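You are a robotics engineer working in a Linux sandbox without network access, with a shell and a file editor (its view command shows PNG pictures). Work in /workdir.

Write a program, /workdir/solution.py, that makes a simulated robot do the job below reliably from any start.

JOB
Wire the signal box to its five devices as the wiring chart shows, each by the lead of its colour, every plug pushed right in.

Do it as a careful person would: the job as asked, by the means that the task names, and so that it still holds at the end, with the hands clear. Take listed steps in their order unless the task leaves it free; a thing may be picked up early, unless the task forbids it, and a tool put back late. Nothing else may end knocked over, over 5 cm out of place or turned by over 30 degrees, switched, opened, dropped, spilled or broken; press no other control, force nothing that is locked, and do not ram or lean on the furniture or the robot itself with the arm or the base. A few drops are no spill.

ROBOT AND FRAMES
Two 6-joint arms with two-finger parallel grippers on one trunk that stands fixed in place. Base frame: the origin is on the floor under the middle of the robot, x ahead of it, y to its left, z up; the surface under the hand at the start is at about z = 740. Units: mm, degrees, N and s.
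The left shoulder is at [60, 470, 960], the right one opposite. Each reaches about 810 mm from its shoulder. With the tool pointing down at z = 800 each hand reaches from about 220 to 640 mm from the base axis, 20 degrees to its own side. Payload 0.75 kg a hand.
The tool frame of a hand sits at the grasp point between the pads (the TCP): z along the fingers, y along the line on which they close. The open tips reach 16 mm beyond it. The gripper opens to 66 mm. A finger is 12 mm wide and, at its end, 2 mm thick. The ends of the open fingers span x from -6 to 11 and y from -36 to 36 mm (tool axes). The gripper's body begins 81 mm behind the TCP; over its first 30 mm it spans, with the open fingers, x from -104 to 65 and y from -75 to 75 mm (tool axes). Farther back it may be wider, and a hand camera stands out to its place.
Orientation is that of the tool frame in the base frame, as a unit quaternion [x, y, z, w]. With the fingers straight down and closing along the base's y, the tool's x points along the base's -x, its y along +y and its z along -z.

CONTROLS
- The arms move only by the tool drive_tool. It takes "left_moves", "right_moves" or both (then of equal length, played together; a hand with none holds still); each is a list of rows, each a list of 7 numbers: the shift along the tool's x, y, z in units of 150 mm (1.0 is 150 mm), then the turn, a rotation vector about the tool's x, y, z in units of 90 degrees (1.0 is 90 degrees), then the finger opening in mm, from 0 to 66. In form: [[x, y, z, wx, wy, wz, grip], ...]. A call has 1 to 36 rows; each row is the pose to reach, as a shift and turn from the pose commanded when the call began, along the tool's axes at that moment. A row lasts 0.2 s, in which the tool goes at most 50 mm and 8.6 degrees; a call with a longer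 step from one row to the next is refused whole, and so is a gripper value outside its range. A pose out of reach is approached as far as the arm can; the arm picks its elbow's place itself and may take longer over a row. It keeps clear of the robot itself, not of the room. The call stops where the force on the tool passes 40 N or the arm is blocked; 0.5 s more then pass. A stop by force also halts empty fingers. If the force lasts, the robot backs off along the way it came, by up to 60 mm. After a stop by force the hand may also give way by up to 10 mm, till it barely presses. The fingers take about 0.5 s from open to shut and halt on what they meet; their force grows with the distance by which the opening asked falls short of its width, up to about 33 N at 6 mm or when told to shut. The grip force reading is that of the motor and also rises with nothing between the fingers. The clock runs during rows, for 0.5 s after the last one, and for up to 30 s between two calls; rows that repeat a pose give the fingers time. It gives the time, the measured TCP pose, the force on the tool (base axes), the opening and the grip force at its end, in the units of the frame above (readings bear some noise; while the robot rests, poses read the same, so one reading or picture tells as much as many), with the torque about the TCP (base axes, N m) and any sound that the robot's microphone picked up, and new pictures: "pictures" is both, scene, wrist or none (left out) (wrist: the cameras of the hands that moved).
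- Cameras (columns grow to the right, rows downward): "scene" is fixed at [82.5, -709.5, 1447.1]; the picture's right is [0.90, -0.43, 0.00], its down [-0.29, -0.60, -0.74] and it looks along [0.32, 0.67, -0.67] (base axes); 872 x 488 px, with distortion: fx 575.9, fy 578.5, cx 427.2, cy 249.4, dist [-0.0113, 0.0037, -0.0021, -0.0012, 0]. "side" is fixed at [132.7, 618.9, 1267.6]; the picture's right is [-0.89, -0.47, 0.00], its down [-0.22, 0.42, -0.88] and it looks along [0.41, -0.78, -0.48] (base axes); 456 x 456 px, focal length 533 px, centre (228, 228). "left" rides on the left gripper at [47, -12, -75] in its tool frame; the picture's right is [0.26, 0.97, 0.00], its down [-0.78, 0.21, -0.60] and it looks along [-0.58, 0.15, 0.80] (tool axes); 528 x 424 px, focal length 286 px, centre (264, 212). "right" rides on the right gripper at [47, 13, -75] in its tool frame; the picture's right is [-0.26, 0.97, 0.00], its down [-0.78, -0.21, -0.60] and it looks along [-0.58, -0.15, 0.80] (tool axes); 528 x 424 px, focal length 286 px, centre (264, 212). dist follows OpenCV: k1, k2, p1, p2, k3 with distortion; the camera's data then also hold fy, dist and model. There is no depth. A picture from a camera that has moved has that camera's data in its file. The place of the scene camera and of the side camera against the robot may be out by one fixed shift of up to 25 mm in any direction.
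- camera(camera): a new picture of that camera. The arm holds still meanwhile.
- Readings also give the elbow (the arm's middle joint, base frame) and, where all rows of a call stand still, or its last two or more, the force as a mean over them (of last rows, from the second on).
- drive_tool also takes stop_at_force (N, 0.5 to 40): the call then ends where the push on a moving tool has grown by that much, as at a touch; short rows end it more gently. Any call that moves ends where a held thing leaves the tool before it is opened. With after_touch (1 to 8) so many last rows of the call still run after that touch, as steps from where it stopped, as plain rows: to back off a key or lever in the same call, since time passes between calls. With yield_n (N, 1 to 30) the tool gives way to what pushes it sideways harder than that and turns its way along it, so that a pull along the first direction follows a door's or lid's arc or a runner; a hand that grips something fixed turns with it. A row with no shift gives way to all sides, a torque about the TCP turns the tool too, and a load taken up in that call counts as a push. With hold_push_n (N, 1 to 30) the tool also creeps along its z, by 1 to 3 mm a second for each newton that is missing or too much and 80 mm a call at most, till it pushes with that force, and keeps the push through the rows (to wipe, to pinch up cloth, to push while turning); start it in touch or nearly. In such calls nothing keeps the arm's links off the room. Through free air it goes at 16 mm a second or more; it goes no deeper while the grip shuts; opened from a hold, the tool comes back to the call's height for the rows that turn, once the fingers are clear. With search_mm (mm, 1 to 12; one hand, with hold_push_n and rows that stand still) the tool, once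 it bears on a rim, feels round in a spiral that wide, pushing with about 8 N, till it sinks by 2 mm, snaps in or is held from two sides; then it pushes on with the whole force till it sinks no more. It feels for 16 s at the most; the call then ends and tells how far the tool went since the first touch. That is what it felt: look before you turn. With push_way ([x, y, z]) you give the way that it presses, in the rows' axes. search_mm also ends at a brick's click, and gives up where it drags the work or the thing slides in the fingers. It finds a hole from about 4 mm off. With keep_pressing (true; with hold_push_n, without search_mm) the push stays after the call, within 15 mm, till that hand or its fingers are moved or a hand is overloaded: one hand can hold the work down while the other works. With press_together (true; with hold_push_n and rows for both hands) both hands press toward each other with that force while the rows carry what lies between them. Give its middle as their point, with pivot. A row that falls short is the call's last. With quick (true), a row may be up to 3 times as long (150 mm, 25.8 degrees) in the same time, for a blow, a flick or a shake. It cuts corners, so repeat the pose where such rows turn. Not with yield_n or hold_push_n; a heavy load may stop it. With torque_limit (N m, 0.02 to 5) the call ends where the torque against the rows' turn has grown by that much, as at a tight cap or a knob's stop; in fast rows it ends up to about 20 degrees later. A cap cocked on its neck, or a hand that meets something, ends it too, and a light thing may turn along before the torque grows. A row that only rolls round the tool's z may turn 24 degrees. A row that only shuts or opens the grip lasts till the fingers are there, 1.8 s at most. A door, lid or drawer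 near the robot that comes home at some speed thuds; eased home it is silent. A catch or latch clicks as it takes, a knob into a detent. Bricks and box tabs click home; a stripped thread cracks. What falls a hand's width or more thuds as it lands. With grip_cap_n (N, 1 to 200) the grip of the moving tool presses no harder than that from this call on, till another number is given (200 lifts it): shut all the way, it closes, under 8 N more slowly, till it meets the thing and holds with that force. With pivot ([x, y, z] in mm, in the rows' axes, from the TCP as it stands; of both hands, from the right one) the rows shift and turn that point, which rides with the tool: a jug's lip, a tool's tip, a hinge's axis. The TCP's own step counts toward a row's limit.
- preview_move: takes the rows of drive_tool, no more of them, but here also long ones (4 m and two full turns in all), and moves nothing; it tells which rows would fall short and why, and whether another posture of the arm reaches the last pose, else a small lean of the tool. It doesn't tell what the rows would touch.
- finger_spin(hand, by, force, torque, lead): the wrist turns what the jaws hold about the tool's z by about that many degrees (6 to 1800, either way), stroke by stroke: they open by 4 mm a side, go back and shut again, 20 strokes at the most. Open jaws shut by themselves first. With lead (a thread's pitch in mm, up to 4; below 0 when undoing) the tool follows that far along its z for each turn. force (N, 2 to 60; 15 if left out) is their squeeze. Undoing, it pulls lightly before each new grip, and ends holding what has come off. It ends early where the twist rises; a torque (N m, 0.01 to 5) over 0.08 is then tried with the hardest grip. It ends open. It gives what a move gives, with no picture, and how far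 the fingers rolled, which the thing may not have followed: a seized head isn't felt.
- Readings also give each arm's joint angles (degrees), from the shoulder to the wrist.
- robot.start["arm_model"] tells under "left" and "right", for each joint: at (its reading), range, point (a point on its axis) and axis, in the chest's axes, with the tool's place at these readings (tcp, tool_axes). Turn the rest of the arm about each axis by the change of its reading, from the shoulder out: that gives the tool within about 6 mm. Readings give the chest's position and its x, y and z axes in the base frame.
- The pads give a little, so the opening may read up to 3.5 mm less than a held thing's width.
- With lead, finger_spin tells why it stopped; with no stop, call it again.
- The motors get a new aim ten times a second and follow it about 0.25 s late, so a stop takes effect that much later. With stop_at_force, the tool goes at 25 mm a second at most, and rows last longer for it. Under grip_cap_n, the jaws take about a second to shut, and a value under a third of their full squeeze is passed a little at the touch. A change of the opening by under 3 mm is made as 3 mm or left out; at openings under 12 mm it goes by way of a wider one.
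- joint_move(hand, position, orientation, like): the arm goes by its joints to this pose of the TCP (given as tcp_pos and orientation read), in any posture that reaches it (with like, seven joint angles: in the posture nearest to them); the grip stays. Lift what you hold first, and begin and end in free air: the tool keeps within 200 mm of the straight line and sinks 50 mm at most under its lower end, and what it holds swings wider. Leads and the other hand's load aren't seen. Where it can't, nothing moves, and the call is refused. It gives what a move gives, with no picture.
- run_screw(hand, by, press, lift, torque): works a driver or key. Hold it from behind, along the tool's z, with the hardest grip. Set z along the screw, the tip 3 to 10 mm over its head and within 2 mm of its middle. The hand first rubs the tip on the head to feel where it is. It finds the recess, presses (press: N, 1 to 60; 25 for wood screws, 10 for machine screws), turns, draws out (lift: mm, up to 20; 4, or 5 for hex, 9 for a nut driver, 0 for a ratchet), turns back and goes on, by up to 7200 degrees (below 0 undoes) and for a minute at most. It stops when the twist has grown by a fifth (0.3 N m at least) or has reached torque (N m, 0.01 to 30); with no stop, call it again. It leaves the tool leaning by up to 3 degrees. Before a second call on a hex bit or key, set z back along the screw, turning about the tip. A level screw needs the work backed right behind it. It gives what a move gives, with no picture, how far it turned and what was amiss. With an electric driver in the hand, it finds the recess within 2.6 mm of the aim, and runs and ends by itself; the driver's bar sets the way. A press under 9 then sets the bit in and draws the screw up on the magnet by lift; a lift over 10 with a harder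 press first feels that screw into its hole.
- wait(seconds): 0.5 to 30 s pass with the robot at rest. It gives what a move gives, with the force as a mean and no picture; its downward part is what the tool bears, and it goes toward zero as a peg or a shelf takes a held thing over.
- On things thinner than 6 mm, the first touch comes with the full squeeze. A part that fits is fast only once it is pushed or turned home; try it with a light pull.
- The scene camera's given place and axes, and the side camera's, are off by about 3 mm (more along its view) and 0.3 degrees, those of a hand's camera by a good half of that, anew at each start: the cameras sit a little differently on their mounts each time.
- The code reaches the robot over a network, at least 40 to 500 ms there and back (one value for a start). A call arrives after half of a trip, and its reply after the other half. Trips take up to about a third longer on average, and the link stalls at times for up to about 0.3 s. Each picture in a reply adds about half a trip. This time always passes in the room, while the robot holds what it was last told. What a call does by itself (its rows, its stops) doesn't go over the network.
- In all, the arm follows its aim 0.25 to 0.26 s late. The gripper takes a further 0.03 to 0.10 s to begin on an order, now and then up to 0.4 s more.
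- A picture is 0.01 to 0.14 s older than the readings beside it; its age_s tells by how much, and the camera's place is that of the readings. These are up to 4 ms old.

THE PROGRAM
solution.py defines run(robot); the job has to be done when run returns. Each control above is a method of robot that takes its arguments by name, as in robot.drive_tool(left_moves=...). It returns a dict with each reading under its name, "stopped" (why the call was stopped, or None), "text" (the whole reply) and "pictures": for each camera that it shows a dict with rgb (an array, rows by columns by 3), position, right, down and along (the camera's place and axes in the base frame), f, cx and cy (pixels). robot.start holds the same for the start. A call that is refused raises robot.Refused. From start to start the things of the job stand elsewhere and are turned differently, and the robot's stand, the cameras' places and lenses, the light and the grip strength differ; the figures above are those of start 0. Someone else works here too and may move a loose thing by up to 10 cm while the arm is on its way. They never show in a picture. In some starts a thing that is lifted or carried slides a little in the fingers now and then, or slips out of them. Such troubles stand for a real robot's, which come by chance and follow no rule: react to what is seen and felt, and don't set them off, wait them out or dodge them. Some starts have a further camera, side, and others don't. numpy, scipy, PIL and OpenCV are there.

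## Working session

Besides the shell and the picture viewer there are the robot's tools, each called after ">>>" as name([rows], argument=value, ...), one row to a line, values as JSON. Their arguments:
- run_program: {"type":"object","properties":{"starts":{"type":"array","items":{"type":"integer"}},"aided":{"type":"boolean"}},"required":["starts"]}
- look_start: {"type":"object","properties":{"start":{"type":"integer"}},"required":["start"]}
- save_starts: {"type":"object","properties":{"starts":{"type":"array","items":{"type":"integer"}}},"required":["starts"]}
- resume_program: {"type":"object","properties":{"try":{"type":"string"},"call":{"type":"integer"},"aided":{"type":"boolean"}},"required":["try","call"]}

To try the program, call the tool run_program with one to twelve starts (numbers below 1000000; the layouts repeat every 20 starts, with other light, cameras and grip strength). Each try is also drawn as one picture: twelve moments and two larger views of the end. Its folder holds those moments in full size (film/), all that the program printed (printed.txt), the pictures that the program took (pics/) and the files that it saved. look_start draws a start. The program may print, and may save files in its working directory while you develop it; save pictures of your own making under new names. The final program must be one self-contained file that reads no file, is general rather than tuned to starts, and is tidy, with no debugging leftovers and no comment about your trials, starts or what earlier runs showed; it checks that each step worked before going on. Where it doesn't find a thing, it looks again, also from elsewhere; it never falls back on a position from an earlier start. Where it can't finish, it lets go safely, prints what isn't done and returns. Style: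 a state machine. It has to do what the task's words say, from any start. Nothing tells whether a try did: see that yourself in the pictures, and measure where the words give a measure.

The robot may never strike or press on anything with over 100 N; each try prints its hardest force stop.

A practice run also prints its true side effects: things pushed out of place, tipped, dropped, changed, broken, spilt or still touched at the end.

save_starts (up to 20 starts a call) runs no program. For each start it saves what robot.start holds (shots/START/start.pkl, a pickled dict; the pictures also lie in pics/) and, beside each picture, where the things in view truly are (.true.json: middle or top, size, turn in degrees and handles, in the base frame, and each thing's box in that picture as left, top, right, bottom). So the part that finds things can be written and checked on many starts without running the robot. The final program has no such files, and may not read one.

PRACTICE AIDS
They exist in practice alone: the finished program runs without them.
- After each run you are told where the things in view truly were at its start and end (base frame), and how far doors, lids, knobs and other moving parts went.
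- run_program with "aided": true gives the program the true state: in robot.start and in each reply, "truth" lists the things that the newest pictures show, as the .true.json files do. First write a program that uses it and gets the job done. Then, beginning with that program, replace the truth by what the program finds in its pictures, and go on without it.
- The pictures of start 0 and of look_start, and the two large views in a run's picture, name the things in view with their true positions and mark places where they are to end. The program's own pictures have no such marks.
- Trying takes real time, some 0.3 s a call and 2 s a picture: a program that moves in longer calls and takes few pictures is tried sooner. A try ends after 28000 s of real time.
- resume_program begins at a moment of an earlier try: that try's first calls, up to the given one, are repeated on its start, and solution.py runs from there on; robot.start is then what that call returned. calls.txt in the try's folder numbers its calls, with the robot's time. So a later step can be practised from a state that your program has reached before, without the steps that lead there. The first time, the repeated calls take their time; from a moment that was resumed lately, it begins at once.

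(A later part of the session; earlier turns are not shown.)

```bash
cd /workdir && cat src/c_plug.py
```

```text
# ------------------------------------------------------------------ plugs

PLUG_HALF = 8.0         # half the body's thickness
PLUG_TIP = 22.5         # from the plug's middle to the end of its pin
PIN_LENGTH = 10.0
BODY_MIDDLE = -10.0     # along the plug from its middle
HOLDS = BODY, BOOT, NUT, CABLE = -9.5, -31., 7.5, -45.     # where to grip it
LEAD_LENGTH = 440.0
RING = np.array([(np.cos(a), np.sin(a)) for a in np.arange(12) * np.pi / 6])


def rounded_box(first, last, half, radius):
    """Points on the skin of a box with rounded edges."""
    ways = [(np.sin(a), np.cos(a) * c, np.cos(a) * s) for a in np.radians([-90, -60, -30, 0, 30, 60, 90]) for c, s in RING]
    ways, inner = np.round(ways, 6), half - radius
    return np.array([(x, y, z) + radius * w for w in ways
                     for x in (first + radius, last - radius) for y in (-inner, inner) for z in (-inner, inner)
                     if w @ X * (x - (first + last) / 2) >= 0 and w @ Y * y >= 0 and w @ Z * z >= 0])


def cone(*sections):
    return np.array([(x, r * c, r * s) for x, r in sections for c, s in RING])


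COLOURED_PARTS = (rounded_box(-22.5, 2.5, PLUG_HALF, 4.5), cone((-22, 5), (-32.5, 3)), cone((-32, 2.25), (-37, 2.25)))


class Plug:
    """A plug's pose: its middle, and its axes with x toward the pin."""

    def __init__(self, colour, middle, axes):
        self.colour, self.middle, self.axes = colour, np.array(middle, float), axes

    @property
    def heading(self):
        return np.degrees(np.arctan2(self.axes[1, 0], self.axes[0, 0]))

    def along(self, distance):
        return self.middle + distance * self.axes[:, 0]

    def within(self, p, R):
        """As seen from a frame."""
        return Plug(self.colour, R.T @ (self.middle - p), R.T @ self.axes)

    def carried(self, p, R):
        """Where it is when the frame that it is given in has this pose."""
        return Plug(self.colour, p + R @ self.middle, R @ self.axes)

    def moved(self, change):
        """Shifted and turned about the body's middle, in its own axes."""
        axes = self.axes @ turn(change[3:])
        return Plug(self.colour, self.along(BODY_MIDDLE) + self.axes @ change[:3] - BODY_MIDDLE * axes[:, 0], axes)


class Patch:
    """The piece of a picture around a plug, in which its outline is fitted to its colour.

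    covered tells how far fingers and other leads may be taken to lie before the plug.
    """

    def __init__(self, view, plug, covered=.8):
        self.view = view
        middle = plug.along(BODY_MIDDLE)
        self.scale = ((middle - view.t) @ view.R[:, 2]) / view.f * 3
        self.size = 270
        self.corner = view.project(middle) - self.size / 2 / self.scale
        M = np.c_[np.eye(2) / self.scale, self.corner]

        def cut(image, border):
            return cv2.warpAffine(image, M, (self.size,) * 2, flags=cv2.INTER_LINEAR | cv2.WARP_INVERSE_MAP, borderValue=border)
        self.own = cut(view.tint[plug.colour], 0)
        self.coloured = cut(view.coloured, 0)
        self.hidden = cut(view.dark + view.coloured - view.tint[plug.colour], 1)
        chroma, core = cut(view.chroma, 0), cv2.erode(self.own, np.ones((9, 9)))
        full = cv2.GaussianBlur(chroma * core, (0, 0), 4) / np.maximum(cv2.GaussianBlur(core, (0, 0), 4), 1e-4)
        share = np.minimum(chroma / np.maximum(full, .02), 4 * self.own).clip(0, 1)
        self.gain = np.float32(2 * share - 1 + covered * self.hidden)

    def outline(self, plug, parts):
        mask = np.zeros((self.size,) * 2, np.uint8)
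        for part in parts:
            pixels = (self.view.project(plug.middle + part @ plug.axes.T) - self.corner) * self.scale
            cv2.fillConvexPoly(mask, cv2.convexHull(np.int32(pixels * 16)), 1, cv2.LINE_8, 4)
        return mask

    def score(self, plug):
        """Square millimetres of the plug's colour within its outline, less those of the background."""
        mask = self.outline(plug, COLOURED_PARTS)
        return cv2.mean(self.gain, mask)[0] * cv2.countNonZero(mask) / 9

    def fit(self, plug, spreads):
        """The best pose near the given one; spreads tells how far each shift and turn may be off."""
        spreads = np.array(spreads, float)
        free = np.eye(6)[spreads > 0] * spreads
        steps = np.minimum(1, np.array([2, 2, 2, 8, 8, 8])[spreads > 0] / spreads[spreads > 0])
        x = np.zeros(len(free))
        for size in (1, .5):
            x = minimize(lambda x: 3 * x @ x - self.score(plug.moved(x @ free)), x, method='Nelder-Mead', options={
                'initial_simplex': x + np.r_[[0 * x], size * np.diag(steps)], 'xatol': .01, 'fatol': .3, 'maxfev': 300}).x
        return plug.moved(x @ free)

    def shares(self, plug):
        """Shares of the outline in the plug's colour and in plain background, and of its rim in that colour."""
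        mask = self.outline(plug, COLOURED_PARTS)
        rim = cv2.dilate(mask, np.ones((25, 25))) - cv2.dilate(mask, np.ones((7, 7)))
        own, hidden = cv2.mean(self.own, mask)[0], cv2.mean(self.hidden, mask)[0]
        return own, 1 - own - hidden, cv2.mean(self.own, rim)[0]

    def zone(self, plug, along, across):
        return self.outline(plug, [np.array([(x - .3 * z, y, z) for x in along for y in across for z in (-5, 7)])])

    def crowding(self, plug, where):
        """How much of either finger's landing place, at this distance along the plug, is taken by leads."""
        free = 1 - cv2.dilate(self.outline(plug, COLOURED_PARTS + (cone((-37, 2.25), (-55, 2.25)),)), np.ones((7, 7)))
        return max(cv2.mean(self.coloured, free * self.zone(plug, (where - 7, where + 7), (8 * side, 16 * side)))[0]
                   for side in (-1, 1))

    def crossing(self, plug, first, last):
        """How much of a stretch of the plug lies under other leads."""
        return cv2.mean(self.coloured - self.own, self.zone(plug, (first, last), (-8, 8)))[0]


class Find(Plug):
    """A plug on the table, with what one view tells about it."""

    def __init__(self, plug, patch):
        super().__init__(plug.colour, plug.middle, plug.axes)
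        self.view = patch.view
        self.own, bare, spill = patch.shares(plug)
        self.sure = self.own > .6 and bare < .27 and spill < .2
        self.likely = self.sure or self.own > .25 and bare < .15
        self.crossed = patch.crossing(plug, -22, 12) > .06
        self.pinching = {where: patch.crowding(plug, where) for where in HOLDS}
        for where in (BOOT, CABLE):
            self.pinching[where] += 2 * patch.crossing(plug, where - 8, where + 8)


def plugs_on_table(view, colour, face):
    """The plugs of a colour that lie in view, before the row's face."""
    size, level = 500, TABLE + PLUG_HALF
    middle = np.array([face - size / 2 - 8, view.t[1], level])
    flat = view.flatten(view.tint[colour], middle, X, Y, size, size)
    depth = cv2.distanceTransform(cv2.morphologyEx(np.uint8(flat > .5), cv2.MORPH_CLOSE, np.ones((3, 3))), cv2.DIST_L2, 5)
    depth, found = cv2.GaussianBlur(depth, (0, 0), 1.5), []
    for _ in range(6):
        _, top, _, at = cv2.minMaxLoc(depth)
        if top < 3.6:
            break
        cv2.circle(depth, at, 15, 0, -1)
        body = middle + np.r_[np.array(at) - (size - 1) / 2, 0]
        if np.linalg.norm(body - view.t) > 420 or body[0] - view.t[0] > 2.2 * (view.t[2] - level):
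            continue
        guesses = [Plug(colour, body - BODY_MIDDLE * R[:, 0], R) for R in (turn(Z * h) for h in range(0, 360, 20))]
        patch = Patch(view, guesses[0])
        guess = max(guesses, key=patch.score)
        plug = max((patch.fit(guess.moved(np.r_[np.zeros(5), flip]), (8, 8, 0, 0, 0, 30)) for flip in (0, 180)), key=patch.score)
        found.append(Find(plug, patch))
    return [plug for plug in found if plug.likely]


class Bench:
    """What lies loose on the table, as last seen."""
    MIDDLE, STEP, SIZE = np.array([380, -120, TABLE + 3]), 2., (181, 501)

    def __init__(self):
        self.plugs = []     # the newest first
        self.leads = np.zeros(self.SIZE[::-1], bool)
        self.bends = {}     # where each lead's bend lay at first

    def note(self, view, face, colours, homes):
        """Takes in a view; plugs are looked for in the given colours, and not at their homes."""
        def flat(image):
            return view.flatten(image, self.MIDDLE, self.STEP * X, self.STEP * Y, *self.SIZE)
        self.leads = np.where(flat(1 - view.dark) > .7, flat(view.coloured) > .3, self.leads)
        self.plugs = [p for p in self.plugs if p.colour in colours
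                      and not (view.sees(p.along(BODY_MIDDLE), 20) and Patch(view, p).shares(p)[1] > .6)]
        for plug in (p for colour in colours for p in plugs_on_table(view, colour, face)):
            body = plug.along(BODY_MIDDLE)
            radius = 16 * view.f / np.linalg.norm(body - view.t)
            if any(np.linalg.norm(view.project(home.along(BODY_MIDDLE)) - view.project(body)) < radius
                   for home in homes if home.colour == plug.colour):
                continue
            twins = [p for p in self.plugs if p.colour == plug.colour and np.linalg.norm(p.along(BODY_MIDDLE) - body) < 14]
            if not any(p.sure > plug.sure or p.view is view and (p.sure, p.own) > (plug.sure, plug.own) for p in twins):
                self.plugs = [plug] + [p for p in self.plugs if p not in twins]
        for colour in colours:
            pair = self.best(colour, 2)
            if len(pair) == 2:
                self.bends.setdefault(colour, np.mean([p.along(-LEAD_LENGTH / 2) for p in pair], axis=0))

    def best(self, colour, number):
        return sorted((p for p in self.plugs if p.colour == colour), key=lambda p: not p.sure)[:number]

    def forget(self, plug):
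        self.plugs = [p for p in self.plugs if p is not plug]

    def spots(self, plug, face, keep_off=()):
        """Poses to lay the plug in, turned as its lead would have it; the free and near ones first."""
        def cell(point):
            return np.round((point - self.MIDDLE)[..., :2] / self.STEP + (np.array(self.SIZE) - 1) / 2).astype(int)
        free = np.uint8(~self.leads)
        for other in self.plugs:
            cv2.line(free, cell(other.along(-20)).tolist(), cell(other.along(18)).tolist(), 0, 8)
        for course in keep_off:
            cv2.polylines(free, [np.int32(cell(course))], False, 0, 12)
        room = cv2.distanceTransform(free, cv2.DIST_L2, 5) * self.STEP
        spots = np.array([(x, y, TABLE + PLUG_HALF) for x in np.arange(350, face - 85, 10) for y in range(-520, 280, 10)])
        drawn = spots - plug.along(-170)
        headings = np.arctan2(drawn[:, 1], drawn[:, 0]).clip(-.6, .6)
        ways = np.c_[np.cos(headings), np.sin(headings), 0 * headings]
        least = np.min([room[tuple(cell(spots + ways * along).T[::-1])] for along in (-25, -10, 5, 20)], axis=0)
        for i in np.argsort(np.linalg.norm(spots - plug.middle, axis=1) - 15 * np.minimum(least, 28)):
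            yield Plug(plug.colour, spots[i], turn(Z * np.degrees(headings[i])))


def overhang(home, point):
    """How far fingers at the point would reach into the room of a plug at its home."""
    return max(0, min(point[0] - home.along(-58)[0], 48 - abs(point[1] - home.middle[1])))


class Sequence:
    """Finds the order of work in which the fewest loose plugs come to lie under leads plugged before them.

    homes and loose give the plug of each socket; done is a frozen set of sockets.
    """

    def __init__(self, homes, loose, bends):
        self.homes, self.loose, self.bends = homes, loose, bends
        self.pairs = {colour: frozenset(s for s in homes if homes[s].colour == colour) for colour in HUES}
        self.threat, self.best = lru_cache(None)(self.threat), lru_cache(None)(self.best)

    def course(self, colour, done):
        """Points along a lead, whose slack stays on the side where its bend lay."""
        ends = [self.homes[s] if s in done else self.loose.get(s, self.homes[s]) for s in self.pairs[colour]]
        first, last = (end.along(-55) for end in ends)
        middle = (first + last) / 2
        way = self.bends.get(colour, middle) - middle - 100 * X
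        apex = min((middle + way * far / np.linalg.norm(way) for far in range(0, 220, 10)),
                   key=lambda p: abs(np.linalg.norm(p - first) + np.linalg.norm(p - last) + 70 - LEAD_LENGTH))
        corners = ends[0].middle, first, apex, last, ends[1].middle
        return np.concatenate([np.linspace(a, b, 20) for a, b in zip(corners, corners[1:])])

    def threat(self, socket, colour, done):
        """How much a lead with these sockets done hinders the plug for the socket."""
        plug, home = self.loose[socket], self.homes[socket]
        threat = sum(min(overhang(self.homes[s], plug.along(BODY)) / 10, 1) for s in done)
        if colour == plug.colour:
            mate, = self.pairs[colour] - {socket}
            if done or mate not in self.loose:
                return threat + .1 * (socket in PORTS)
            beside = self.loose[mate].middle[1]
            return .4 * ((home.middle[1] - beside) * np.sign(beside - plug.middle[1]) > 30)
        if done:
            apart = min(np.linalg.norm((self.course(colour, done) - plug.along(along))[:, :2], axis=1).min()
                        for along in (-25, -10, 5))
            threat += np.clip((38 - apart) / 28, 0, 1)
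        return threat

    def risk(self, socket, done):
        return sum(self.threat(socket, colour, done & pair) for colour, pair in self.pairs.items())

    def after(self, socket, done):
        """The least risk, and its order, of going on with this socket."""
        risk, order = self.best(done | {socket})
        return risk + self.risk(socket, done), (socket,) + order

    def best(self, done):
        return min((self.after(s, done) for s in self.loose if s not in done), default=(0, ()))
```

>>> run_program(starts=[0,1,14,4,5,8], aided=true)

```text
start 0: the program ran to its end; ended at 775 s after 508 calls; force stops 0; side effects: none; picture: runs/013_start0/film.png
truly, at the start (base frame, mm): green lead middle [378.0, 211.0, 743.0]; green plug middle [511.0, 234.0, 748.0], turned -94.0 degrees; green plug middle [506.0, 168.0, 748.0], turned -94.0 degrees; yellow lead middle [345.0, 32.0, 743.0]; yellow plug middle [479.0, 43.0, 748.0], turned -100.0 degrees; yellow plug middle [468.0, -22.0, 748.0], turned -100.0 degrees; blue lead middle [311.0, -230.0, 746.0]; blue plug middle [444.0, -255.0, 748.0], turned -113.0 degrees; blue plug middle [417.0, -314.0, 748.0], turned -113.0 degrees; orange lead middle [316.0, -207.0, 744.0]; orange plug middle [421.0, -122.0, 748.0], turned -65.0 degrees; orange plug middle [449.0, -186.0, 748.0], turned -64.0 degrees; red lead middle [367.0, -372.0, 743.0]; red plug middle [500.0, -392.0, 748.0], turned -113.0 degrees; red plug middle [475.0, -453.0, 748.0], turned -113.0 degrees
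truly, at the end (base frame, mm): green lead middle [406.0, 9.0, 762.0]; green plug middle [533.0, 60.0, 782.0], turned -91.0 degrees; green plug middle [533.0, -40.0, 782.0], turned -90.0 degrees; yellow lead middle [424.0, 15.0, 760.0]; yellow plug middle [533.0, 150.0, 782.0], turned -89.0 degrees; yellow plug middle [533.0, -120.0, 782.0], turned -90.0 degrees; blue lead middle [414.0, -185.0, 762.0]; blue plug middle [533.0, -80.0, 782.0], turned -90.0 degrees; blue plug middle [534.0, -290.0, 782.0], turned -90.0 degrees; orange lead middle [411.0, -282.0, 757.0]; orange plug middle [533.0, -200.0, 782.0], turned -90.0 degrees; orange plug middle [533.0, -365.0, 782.0], turned -90.0 degrees; red lead middle [425.0, -290.0, 766.0]; red plug middle [533.0, -160.0, 783.0], turned -89.0 degrees; red plug middle [533.0, -439.0, 782.0], turned -93.0 degrees
END 10 509 calls

start 1: the program ran to its end; ended at 648 s after 404 calls; force stops 1, the hardest at 40 N; side effects: none; picture: runs/013_start1/film.png
truly, at the start (base frame, mm): green lead middle [291.0, 161.0, 743.0]; green plug middle [425.0, 168.0, 748.0], turned -101.0 degrees; green plug middle [412.0, 103.0, 748.0], turned -101.0 degrees; yellow lead middle [343.0, 80.0, 743.0]; yellow plug middle [481.0, 72.0, 748.0], turned -115.0 degrees; yellow plug middle [453.0, 13.0, 748.0], turned -115.0 degrees; blue lead middle [354.0, -278.0, 743.0]; blue plug middle [487.0, -263.0, 748.0], turned -97.0 degrees; blue plug middle [479.0, -328.0, 748.0], turned -97.0 degrees; orange lead middle [335.0, -155.0, 743.0]; orange plug middle [433.0, -63.0, 748.0], turned -61.0 degrees; orange plug middle [465.0, -121.0, 748.0], turned -61.0 degrees; red lead middle [322.0, -398.0, 743.0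]; red plug middle [454.0, -371.0, 748.0], turned -93.0 degrees; red plug middle [451.0, -437.0, 748.0], turned -93.0 degrees
truly, at the end (base frame, mm): green lead middle [406.0, 12.0, 762.0]; green plug middle [533.0, 60.0, 782.0], turned -91.0 degrees; green plug middle [533.0, -40.0, 782.0], turned -91.0 degrees; yellow lead middle [426.0, 9.0, 761.0]; yellow plug middle [533.0, 150.0, 782.0], turned -90.0 degrees; yellow plug middle [533.0, -120.0, 782.0], turned -90.0 degrees; blue lead middle [422.0, -208.0, 763.0]; blue plug middle [534.0, -80.0, 782.0], turned -90.0 degrees; blue plug middle [533.0, -290.0, 781.0], turned -89.0 degrees; orange lead middle [414.0, -257.0, 768.0]; orange plug middle [533.0, -200.0, 781.0], turned -91.0 degrees; orange plug middle [533.0, -365.0, 782.0], turned -91.0 degrees; red lead middle [433.0, -277.0, 767.0]; red plug middle [533.0, -160.0, 782.0], turned -90.0 degrees; red plug middle [533.0, -439.0, 782.0], turned -92.0 degrees
END 10 405 calls

start 14: the program ran to its end; ended at 599 s after 346 calls; force stops 0; side effects: none; picture: runs/013_start14/film.png
truly, at the start (base frame, mm): green lead middle [347.0, 127.0, 743.0]; green plug middle [466.0, 189.0, 748.0], turned -77.0 degrees; green plug middle [481.0, 124.0, 748.0], turned -77.0 degrees; yellow lead middle [306.0, 26.0, 743.0]; yellow plug middle [432.0, 75.0, 748.0], turned -83.0 degrees; yellow plug middle [440.0, 9.0, 748.0], turned -83.0 degrees; blue lead middle [293.0, -250.0, 743.0]; blue plug middle [426.0, -232.0, 748.0], turned -97.0 degrees; blue plug middle [418.0, -298.0, 748.0], turned -97.0 degrees; orange lead middle [312.0, -136.0, 743.0]; orange plug middle [439.0, -91.0, 748.0], turned -85.0 degrees;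 orange plug middle [445.0, -157.0, 748.0], turned -85.0 degrees; red lead middle [336.0, -365.0, 743.0]; red plug middle [470.0, -350.0, 748.0], turned -98.0 degrees; red plug middle [461.0, -416.0, 748.0], turned -98.0 degrees; wiring chart middle [764.0, -123.0, 908.0], turned -96.0 degrees
truly, at the end (base frame, mm): green lead middle [405.0, 11.0, 763.0]; green plug middle [533.0, 61.0, 782.0], turned -92.0 degrees; green plug middle [533.0, -39.0, 782.0], turned -92.0 degrees; yellow lead middle [425.0, 15.0, 761.0]; yellow plug middle [533.0, 150.0, 782.0], turned -90.0 degrees; yellow plug middle [533.0, -120.0, 782.0], turned -91.0 degrees; blue lead middle [418.0, -203.0, 765.0]; blue plug middle [533.0, -80.0, 782.0], turned -90.0 degrees; blue plug middle [533.0, -290.0, 782.0], turned -91.0 degrees; orange lead middle [444.0, -299.0, 767.0]; orange plug middle [533.0, -200.0, 782.0], turned -89.0 degrees; orange plug middle [533.0, -364.0, 783.0], turned -92.0 degrees; red lead middle [438.0, -316.0, 771.0]; red plug middle [533.0, -160.0, 782.0], turned -90.0 degrees; red plug middle [533.0, -440.0, 782.0], turned -90.0 degrees
END 10 347 calls

start 4: the program ran to its end; ended at 632 s after 376 calls; force stops 0; side effects: none; picture: runs/013_start4/film.png
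truly, at the start (base frame, mm): green lead middle [332.0, 94.0, 743.0]; green plug middle [430.0, 192.0, 748.0], turned -58.0 degrees; green plug middle [457.0, 131.0, 748.0], turned -58.0 degrees; yellow lead middle [290.0, -20.0, 743.0]; yellow plug middle [421.0, 18.0, 748.0], turned -83.0 degrees; yellow plug middle [417.0, -24.0, 748.0], turned -82.0 degrees; blue lead middle [284.0, -265.0, 743.0]; blue plug middle [393.0, -186.0, 748.0], turned -68.0 degrees; blue plug middle [418.0, -247.0, 748.0], turned -68.0 degrees; orange lead middle [332.0, -133.0, 743.0]; orange plug middle [455.0, -113.0, 748.0], turned -83.0 degrees; orange plug middle [462.0, -178.0, 748.0], turned -84.0 degrees; red lead middle [359.0, -400.0, 743.0]; red plug middle [483.0, -349.0, 748.0], turned -82.0 degrees; red plug middle [492.0, -414.0, 748.0], turned -82.0 degrees; wiring chart middle [754.0, -142.0, 908.0], turned -95.0 degrees
truly, at the end (base frame, mm): green lead middle [405.0, 11.0, 760.0]; green plug middle [532.0, 60.0, 782.0], turned -90.0 degrees; green plug middle [533.0, -40.0, 781.0], turned -91.0 degrees; yellow lead middle [424.0, 20.0, 761.0]; yellow plug middle [533.0, 150.0, 782.0], turned -90.0 degrees; yellow plug middle [533.0, -119.0, 781.0], turned -92.0 degrees; blue lead middle [462.0, -214.0, 775.0]; blue plug middle [533.0, -289.0, 782.0], turned -92.0 degrees; blue plug middle [533.0, -82.0, 782.0], turned -85.0 degrees; orange lead middle [429.0, -250.0, 764.0]; orange plug middle [533.0, -200.0, 781.0], turned -90.0 degrees; orange plug middle [533.0, -365.0, 782.0], turned -91.0 degrees; red lead middle [432.0, -311.0, 761.0]; red plug middle [533.0, -161.0, 781.0], turned -87.0 degrees; red plug middle [533.0, -440.0, 782.0], turned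 -91.0 degrees
END 10 377 calls

start 5: the program ran to its end; ended at 1026 s after 574 calls; force stops 2, the hardest at 45 N; side effects: none; picture: runs/013_start5/film.png
truly, at the start (base frame, mm): green lead middle [277.0, 116.0, 743.0]; green plug middle [410.0, 143.0, 748.0], turned -94.0 degrees; green plug middle [404.0, 77.0, 748.0], turned -95.0 degrees; yellow lead middle [360.0, 77.0, 744.0]; yellow plug middle [490.0, 45.0, 748.0], turned -119.0 degrees; yellow plug middle [459.0, -13.0, 748.0], turned -119.0 degrees; blue lead middle [269.0, -227.0, 743.0]; blue plug middle [395.0, -180.0, 748.0], turned -85.0 degrees; blue plug middle [403.0, -245.0, 748.0], turned -83.0 degrees; orange lead middle [369.0, -161.0, 743.0]; orange plug middle [461.0, -143.0, 748.0], turned -55.0 degrees; orange plug middle [499.0, -197.0, 748.0], turned -56.0 degrees; red lead middle [316.0, -391.0, 743.0]; red plug middle [431.0, -320.0, 748.0], turned -73.0 degrees; red plug middle [451.0, -383.0, 748.0], turned -73.0 degrees
truly, at the end (base frame, mm): green lead middle [406.0, 10.0, 759.0]; green plug middle [533.0, 60.0, 782.0], turned -91.0 degrees; green plug middle [533.0, -39.0, 782.0], turned -92.0 degrees; yellow lead middle [425.0, 14.0, 762.0]; yellow plug middle [533.0, 150.0, 782.0], turned -89.0 degrees; yellow plug middle [533.0, -120.0, 782.0], turned -90.0 degrees; blue lead middle [415.0, -186.0, 759.0]; blue plug middle [533.0, -80.0, 782.0], turned -89.0 degrees; blue plug middle [533.0, -290.0, 782.0], turned -91.0 degrees; orange lead middle [427.0, -246.0, 763.0]; orange plug middle [532.0, -200.0, 782.0], turned -90.0 degrees; orange plug middle [533.0, -365.0, 782.0], turned -90.0 degrees; red lead middle [427.0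, -299.0, 761.0]; red plug middle [533.0, -160.0, 782.0], turned -90.0 degrees; red plug middle [533.0, -440.0, 782.0], turned -90.0 degrees
END 10 575 calls

start 8: the program ran to its end; ended at 788 s after 490 calls; force stops 1, the hardest at 40 N; side effects: none; picture: runs/013_start8/film.png
truly, at the start (base frame, mm): green lead middle [273.0, 16.0, 743.0]; green plug middle [393.0, 76.0, 748.0], turned -78.0 degrees; green plug middle [407.0, 12.0, 748.0], turned -78.0 degrees; yellow lead middle [372.0, -32.0, 744.0]; yellow plug middle [475.0, 51.0, 748.0], turned -64.0 degrees; yellow plug middle [504.0, -9.0, 748.0], turned -64.0 degrees; blue lead middle [350.0, -351.0, 743.0]; blue plug middle [433.0, -245.0, 748.0], turned -55.0 degrees; blue plug middle [473.0, -297.0, 748.0], turned -52.0 degrees; orange lead middle [353.0, -162.0, 743.0]; orange plug middle [451.0, -70.0, 748.0], turned -61.0 degrees; orange plug middle [483.0, -127.0, 748.0], turned -61.0 degrees; red lead middle [275.0, -386.0, 745.0]; red plug middle [397.0, -326.0, 748.0], turned -75.0 degrees; red plug middle [408.0, -388.0, 748.0], turned -78.0 degrees; wiring chart middle [762.0, -132.0, 908.0], turned -91.0 degrees
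truly, at the end (base frame, mm): green lead middle [417.0, 0.0, 759.0]; green plug middle [533.0, -40.0, 781.0], turned -90.0 degrees; green plug middle [533.0, 60.0, 781.0], turned -90.0 degrees; yellow lead middle [424.0, 17.0, 761.0]; yellow plug middle [533.0, 150.0, 782.0], turned -89.0 degrees; yellow plug middle [533.0, -120.0, 782.0], turned -90.0 degrees; blue lead middle [423.0, -211.0, 764.0]; blue plug middle [533.0, -80.0, 782.0], turned -89.0 degrees; blue plug middle [533.0, -289.0, 782.0], turned -91.0 degrees; orange lead middle [413.0, -261.0, 768.0]; orange plug middle [533.0, -200.0, 782.0], turned -89.0 degrees; orange plug middle [534.0, -365.0, 782.0], turned -91.0 degrees; red lead middle [431.0, -281.0, 766.0]; red plug middle [533.0, -160.0, 782.0], turned -88.0 degrees; red plug middle [534.0, -440.0, 782.0], turned -91.0 degrees
END 10 491 calls
```

```bash
cd /workdir && ls runs | tail -8 && cat runs/013_start5/states.txt | cut -c1-170
```

```text
012_start1
012_start14
013_start0
013_start1
013_start14
013_start4
013_start5
013_start8
  8 r survey    8c 19.8s > learn_wiring  543.0629924993993 [('r', 428, -319, 17, 1), ('y', 457, -12, -28, 1), ('b', 394, -179, 5, 1), ('b', 401, -244, 6, 1), ('o', 378, -
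  9 r learn_wiring  1c  5.8s > choose  {'4': 'red', 'STOP': 'red', '5': 'orange', 'LAMP': 'orange', '3': 'yellow', 'DOOR': 'yellow', '1': 'green', 'CHUCK': 'green', '2': 
  9 r choose    0c  0.2s > approach  blue->AIR [ 401 -244] 7 own 0.97 pinch [ 0  0  0  0]
 10 r approach  1c  1.1s > plan  blue->AIR [ 401 -243] 7 own 0.98 pinch [ 0  0  0  0]
 10 r plan      0c  0.0s > grasp  tilt 20 where -9.5 roll 0.0
 19 r grasp     9c  0.1s > carry  w 14.7
 20 r carry     1c  0.0s > aim  
 22 r aim       2c  0.2s > feel  hole [-0.2  0.1] held [-9.9  0.8 14.1] [-0.  -1.   0.7]
 28 r feel      6c  0.1s > push  tip [ 6.1  0.7  0.1] F [-14.9  -0.9   0.7] snap False
 30 r push      2c  0.0s > release  tip [ 11.7   0.5   0. ] F [-21.9  -3.6   0.3] snap True
      gap AIR -1.8
 34 r release   4c  0.4s > choose  
 34 r choose    0c  0.1s > approach  orange->LAMP [ 497 -196] 33 own 0.99 AHEAD pinch [  0   0   0  36]
 35 r approach  1c  0.5s > plan  orange->LAMP [ 497 -196] 33 own 0.99 AHEAD pinch [ 0  0  0  0]
 35 r plan      0c  0.0s > grasp  tilt 20 where -9.5 spot [370. -80.] 34
 44 r grasp     9c  0.1s > lay_down  w 15.0
 48 r lay_down  4c  0.0s > let_go  
 52 r let_go    4c  0.9s > choose  
 52 r choose    0c  0.1s > approach  blue->2 [ 400 -179] 22 own 0.99 pinch [ 0  0  0  0]
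 53 r approach  1c  0.5s > plan  blue->2 [ 400 -179] 21 own 0.98 pinch [ 0  0  0  0]
 53 r plan      0c  0.0s > grasp  tilt 20 where -9.5 roll 0.0
 62 r grasp     9c  0.1s > carry  w 15.0
 63 r carry     1c  0.0s > aim  
 65 r aim       2c  0.2s > feel  hole [-0. -0.] held [-11.4   1.4  15. ] [-0.  -0.5  1.1]
 71 r feel      6c  0.1s > push  tip [ 6.   1.1 -0. ] F [-17.8  -7.3  -0.2] snap False
 74 r push      3c  0.0s > release  tip [ 11.4   0.8   1. ] F [ -6.1   9.5 -10. ] snap True
      gap 2 -1.5
 78 r release   4c  0.3s > choose  
 78 r choose    0c  0.1s > approach  red->4 [ 429 -319] 18 own 0.93 pinch [ 0  0  0  0]
 79 r approach  1c  0.4s > plan  red->4 [ 429 -319] 17 own 0.97 pinch [ 0  0  0  0]
 79 r plan      0c  0.0s > grasp  tilt 13 where -9.5 roll 0.0
 88 r grasp     9c  0.1s > carry  w 14.7
 89 r carry     1c  0.0s > aim  
 91 r aim       2c  0.3s > feel  hole [ 0.   0.1] held [-10.9   0.9  12. ] [-0.  -0.3  0.1]
133 r feel     42c  0.3s > aim  tip [ 0.2  2.1  1.7] F [-8.5  2.8 -5.4] snap False
136 r aim       3c  0.2s > feel  hole [-0.1  0.2] held [-10.8   1.1  11.7] [ 0.  -0.9  0.8]
159 r feel     23c  0.2s > push  tip [ 4.7  0.4 -0.1] F [-13.5  -6.1   1.4] snap False
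162 r push      3c  0.0s > release  tip [11.2  0.7 -0.2] F [-26.4  -4.    0.3] snap True
      gap 4 -1.2
166 r release   4c  0.3s > choose  
166 r choose    0c  0.1s > approach  red->STOP [ 448 -382] 18 own 0.98 pinch [ 0  0  0  0]
167 r approach  1c  0.3s > choose  
167 r choose    0c  0.1s > approach  red->STOP [ 452 -383] -47 own 0.97 pinch [ 0  0  0  0]
168 r approach  1c  0.3s > plan  red->STOP [ 452 -383] -48 own 0.97 pinch [ 0  0  0  0]
168 r plan      0c  0.0s > grasp  tilt 20 where -9.5 roll 0.0
177 r grasp     9c  0.1s > carry  w 15.0
178 r carry     1c  0.0s > aim  
180 r aim       2c  0.3s > feel  hole [ 0.3  0.2] held [-10.9   0.6  15. ] [ 0.  -1.1 -0.3]
186 r feel      6c  0.1s > push  tip [ 4.  -0.6  0.2] F [-10.5  -0.4   1.1] snap False
188 r push      2c  0.0s > release  tip [11.4 -0.4  0.1] F [-16.5  -1.1  -2.3] snap True
      gap STOP -1.5
192 r release   4c  0.3s > choose  
192 r choose    0c  0.1s > approach  yellow->3 [456 -12] -29 own 0.98 pinch [ 0  0  0  0]
194 l approach  2c  0.6s > plan  yellow->3 [456 -13] -29 own 0.99 pinch [ 0  0  0  0]
194 l plan      0c  0.1s > grasp  tilt 20 where -9.5 spot [440. -50.] -34
203 l grasp     9c  0.1s > lay_down  w 14.7
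207 l lay_down  4c  0.0s > let_go  
211 l let_go    4c  0.5s > choose  
211 l choose    0c  0.1s > approach  yellow->DOOR [ 487   45] -29 own 0.99 pinch [ 0  0  3  0]
212 l approach  1c  0.5s > plan  yellow->DOOR [ 487   45] -29 own 0.99 pinch [ 0  0  0  0]
212 l plan      0c  0.0s > grasp  tilt 20 where -9.5 roll -0.0
221 l grasp     9c  0.1s > carry  w 15.0
222 l carry     1c  0.0s > aim  
224 l aim       2c  0.3s > feel  hole [-0.2  0.2] held [-11.3   0.3  14. ] [-0.  -1.  -0.7]
230 l feel      6c  0.0s > push  tip [ 6.7  0.2 -0.2] F [-18.8   8.6   2.1] snap False
232 l push      2c  0.0s > release  tip [10.7  0.1 -0.2] F [-10.4  -1.1   0. ] snap True
      gap DOOR -0.9
236 l release   4c  0.2s > choose  
236 l choose    0c  0.0s > approach  orange->LAMP [ 320 -100] -163 own 0.93 pinch [ 30   5   0  54]
236 l approach  0c  0.1s > choose  
236 l choose    0c  0.0s > search  LAMP
241 r search    5c  1.3s > choose  
241 r choose    0c  0.1s > approach  green->1 [ 402   77] -4 own 0.94 pinch [ 0  0  0  0]
243 l approach  2c  0.8s > plan  green->1 [ 402   77] -4 own 0.96 pinch [ 0  0  0  0]
243 l plan      0c  0.0s > grasp  tilt 20 where -9.5 roll -20.0
252 l grasp     9c  0.1s > carry  w 15.0
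253 l carry     1c  0.0s > aim  
255 l aim       2c  0.3s > feel  hole [-0.2 -0.2] held [-11.4   0.8  14.7] [ 0.  -1.2  0.6]
261 l feel      6c  0.0s > push  tip [ 6.   0.2 -0.1] F [-18.2  11.6   0.9] snap False
264 l push      3c  0.0s > release  tip [ 11.2   1.7   0.9] F [ -3.5 -15.8  -7.4] snap True
      gap 1 -1.5
268 l release   4c  0.4s > choose  
268 l choose    0c  0.0s > approach  orange->5 [378 -70] 46 own 0.99 pinch [  0   0   0  75]
270 r approach  2c  0.3s > plan  orange->5 [379 -67] 41 own 0.96 pinch [  0   0   0  68]
270 r plan      0c  0.0s > grasp  tilt 20 where -9.5 roll 0.0
279 r grasp     9c  0.1s > carry  w 15.0
280 r carry     1c  0.0s > aim  
282 r aim       2c  0.3s > feel  hole [-0.2  0.2] held [-9.9 -0.3 14.8] [ 0.   0.4 -0.2]
287 r feel      5c  0.0s > push  tip [ 7.7 -0.6  1.9] F [-12.1  -5.5   2.3] snap False
293 r push      6c  0.0s > release  tip [10.2 -0.5  2. ] F [-26.5   0.8   2.9] snap False
      gap 5 None
297 r release   4c  0.3s > choose  
297 r choose    0c  0.0s > approach  yellow->3 [ 521 -105] -32 own 0.95 pinch [ 0  0  0  0]
298 r approach  1c  0.5s > plan  yellow->3 [ 521 -106] -32 own 0.67 CROSSED pinch [ 53  92  94  57]
298 r plan      0c  0.0s > grasp  tilt 20 where -9.5 spot [ 450.   30.] 33
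302 grasp TROUBLE Trouble('the right arm was stopped in row 5 (right hand): the force on the tool passed its limit at 45 N (the readings are from after the stop); the com
303 r recover   1c  0.0s > let_go  
307 r let_go    4c  0.5s > choose  
307 r choose    0c  0.0s > approach  orange->LAMP [ 497 -185] 61 own 0.61 CROSSED pinch [ 14  20  25  23]
308 r approach  1c  0.5s > choose  
308 r choose    0c  0.0s > approach  orange->LAMP [ 502 -178] 35 own 0.94 pinch [  0  12   0  33]
309 r approach  1c  0.6s > plan  orange->LAMP [ 501 -179] 45 own 0.97 pinch [  2   4   0  49]
309 r plan      0c  0.0s > grasp  tilt 20 where -31.0 spot [ 450. -360.] -34
320 r grasp    11c  0.1s > lay_down  w 2.4
324 r lay_down  4c  0.0s > let_go  
328 r let_go    4c  0.4s > choose  
328 r choose    0c  0.0s > approach  orange->LAMP [ 448 -348] -20 own 0.99 pinch [  0   0   0  36]
329 r approach  1c  0.4s > plan  orange->LAMP [ 449 -348] -19 own 0.99 pinch [ 0  0  0  0]
329 r plan      0c  0.0s > grasp  tilt 20 where -9.5 roll 0.0
338 r grasp     9c  0.1s > carry  w 15.0
339 r carry     1c  0.0s > aim  
341 r aim       2c  0.3s > feel  hole [-0.   0.1] held [-10.3   0.3  14.4] [ 0.  -0.8  0.2]
347 r feel      6c  0.1s > push  tip [ 6.4 -0.1 -0.3] F [-15.8  -1.2   0.8] snap False
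349 r push      2c  0.0s > release  tip [11.7 -0.  -0.3] F [-19.4  -2.3  -1.3] snap True
      gap LAMP -1.2
353 r release   4c  0.3s > choose  
353 r choose    0c  0.0s > approach  orange->5 [ 461 -100] 48 own 0.99 pinch [ 35   0  49   0]
354 r approach  1c  0.4s > plan  orange->5 [ 466 -108] 71 own 0.99 pinch [  0   0  37   1]
354 r plan      0c  0.0s > grasp  tilt 20 where -9.5 roll 0.0
363 r grasp     9c  0.1s > carry  w 15.0
364 r carry     1c  0.0s > aim  
366 r aim       2c  0.3s > feel  hole [-0.3  0.3] held [-10.2   0.6  14.3] [-0.  -0.2  0.1]
372 r feel      6c  0.1s > push  tip [ 6.1  0.8 -0. ] F [-17.2  -3.5   1.1] snap False
374 r push      2c  0.0s > release  tip [10.1  0.7 -0.2] F [-17.2  -3.   -1.7] snap True
      gap 5 -0.1
378 r release   4c  0.5s > choose  
378 r choose    0c  0.0s > approach  yellow->3 [ 521 -107] -31 own 0.88 pinch [ 0  0  0  0]
379 r approach  1c  0.3s > plan  yellow->3 [ 521 -107] -30 own 0.99 pinch [   0    0    0  110]
379 r plan      0c  0.0s > grasp  tilt 20 where -31.0 spot [ 450.   40.] 34
390 r grasp    11c  0.1s > lay_down  w 2.4
394 r lay_down  4c  0.0s > let_go  
398 r let_go    4c  0.4s > choose  
398 r choose    0c  0.0s > approach  yellow->3 [ 456   36] 56 own 0.96 pinch [   0  127    0  170]
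399 r approach  1c  0.2s > plan  yellow->3 [ 455   36] 52 own 0.96 pinch [   0  116    0  176]
399 r plan      0c  0.0s > grasp  tilt 20 where -9.5 roll 0.0
408 r grasp     9c  0.1s > carry  w 15.0
409 r carry     1c  0.0s > aim  
411 r aim       2c  0.3s > feel  hole [-0.2 -0. ] held [-13.   -0.9  12.5] [ 0.1 -4.7  2.8]
416 r feel      5c  0.0s > push  tip [ 5.9 -3.1  0.7] F [-11.4  -5.1   2. ] snap False
422 r push      6c  0.0s > release  tip [ 9.9 -0.1  2.5] F [ 0.2  0.3  4.5] snap False
      gap 3 None
426 r release   4c  0.5s > choose  
426 r choose    0c  0.0s > approach  green->CHUCK [ 415  154] 30 own 0.85 pinch [ 82  64   6  44]
428 l approach  2c  0.3s > plan  green->CHUCK [ 415  159] 54 own 0.96 pinch [ 0  0  0  0]
428 l plan      0c  0.0s > grasp  tilt 20 where -9.5 roll -0.0
437 l grasp     9c  0.1s > carry  w 15.0
438 l carry     1c  0.0s > aim  
440 l aim       2c  0.2s > feel  hole [ 0.6 -0.1] held [-9.2  0.9 13.6] [-0.  -1.2  1. ]
446 l feel      6c  0.0s > push  tip [ 6.2 -0.2  0. ] F [-12.1   2.1   1.6] snap False
449 l push      3c  0.0s > release  tip [ 11.4   0.3   0.2] F [-20.2   2.3   0.3] snap True
      gap CHUCK -1.7
453 l release   4c  0.4s > choose  
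453 l choose    0c  0.0s > approach  yellow->3 [ 513 -102] -20 own 0.98 pinch [ 0  0  0  0]
455 r approach  2c  0.4s > plan  yellow->3 [ 513 -102] -21 own 0.99 pinch [ 0  0  0  0]
455 r plan      0c  0.0s > grasp  tilt 20 where -9.5 roll 0.0
466 r grasp    11c  0.1s > carry  w 15.0
467 r carry     1c  0.0s > aim  
469 r aim       2c  0.2s > feel  hole [-0.   0.2] held [-10.5  -0.2  14.4] [ 0.  -0.4  0.1]
486 r feel     17c  0.1s > push  tip [ 4.8 -0.2  1.8] F [-11.9  -5.7  -1.1] snap False
492 r push      6c  0.0s > release  tip [ 8.7 -0.   0.9] F [-20.3   8.1  -2.6] snap False
      gap 3 4.4
496 r release   4c  0.4s > regrasp  
503 r regrasp   7c  0.0s > push  w 14.7
505 r push      2c  0.0s > release  tip [11.8 -0.1  0.2] F [-18.6  -4.   -2.4] snap True
      gap 3 -1.1
509 r release   4c  0.3s > choose  
509 r choose    0c  0.0s > inspect  
      gap STOP -1.3
      gap LAMP -1.0
      gap AIR -0.9
      gap 5 0.2
      gap 4 -1.1
      gap 3 -1.2
      gap 2 None
516 r inspect   7c  2.0s > choose  
516 r choose    0c  0.0s > search  2
517 r search    1c  0.4s > choose  
517 r choose    0c  0.0s > approach  blue->2 [ 405    6] 68 own 0.98 pinch [   0   46    0  130]
518 r approach  1c  0.3s > plan  blue->2 [ 404    6] 67 own 0.99 pinch [   0   48    0  131]
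518 r plan      0c  0.0s > grasp  tilt 20 where -9.5 roll 0.0
527 r grasp     9c  0.1s > carry  w 15.0
528 r carry     1c  0.0s > aim  
530 r aim       2c  0.3s > feel  hole [-0.2  0.1] held [-11.4  -0.3  14.9] [-0.  -0.6  2.6]
535 r feel      5c  0.0s > push  tip [ 5.5  0.2  1.7] F [-11.5  -7.4   0.1] snap False
541 r push      6c  0.0s > release  tip [ 8.7  1.   1.3] F [-26.1   1.1  -7.8] snap False
      gap 2 4.7
545 r release   4c  0.4s > regrasp  
552 r regrasp   7c  0.0s > push  w 15.0
556 r push      4c  0.0s > release  tip [12.4 -0.2 -0.5] F [-31.   -8.8  -1.3] snap True
      gap 2 -1.2
560 r release   4c  0.3s > choose  
560 r choose    0c  0.0s > inspect  
      gap STOP -1.1
      gap LAMP -1.0
      gap AIR -1.2
      gap 5 0.1
      gap 4 -0.8
      gap 3 -1.3
      gap 2 -1.7
      gap 1 -0.6
      gap CHUCK -1.7
      gap DOOR -0.9
571 l inspect  11c  3.0s > None  
END ['1', '2', '3', '4', '5', 'AIR', 'CHUCK', 'DOOR', 'LAMP', 'STOP']
```

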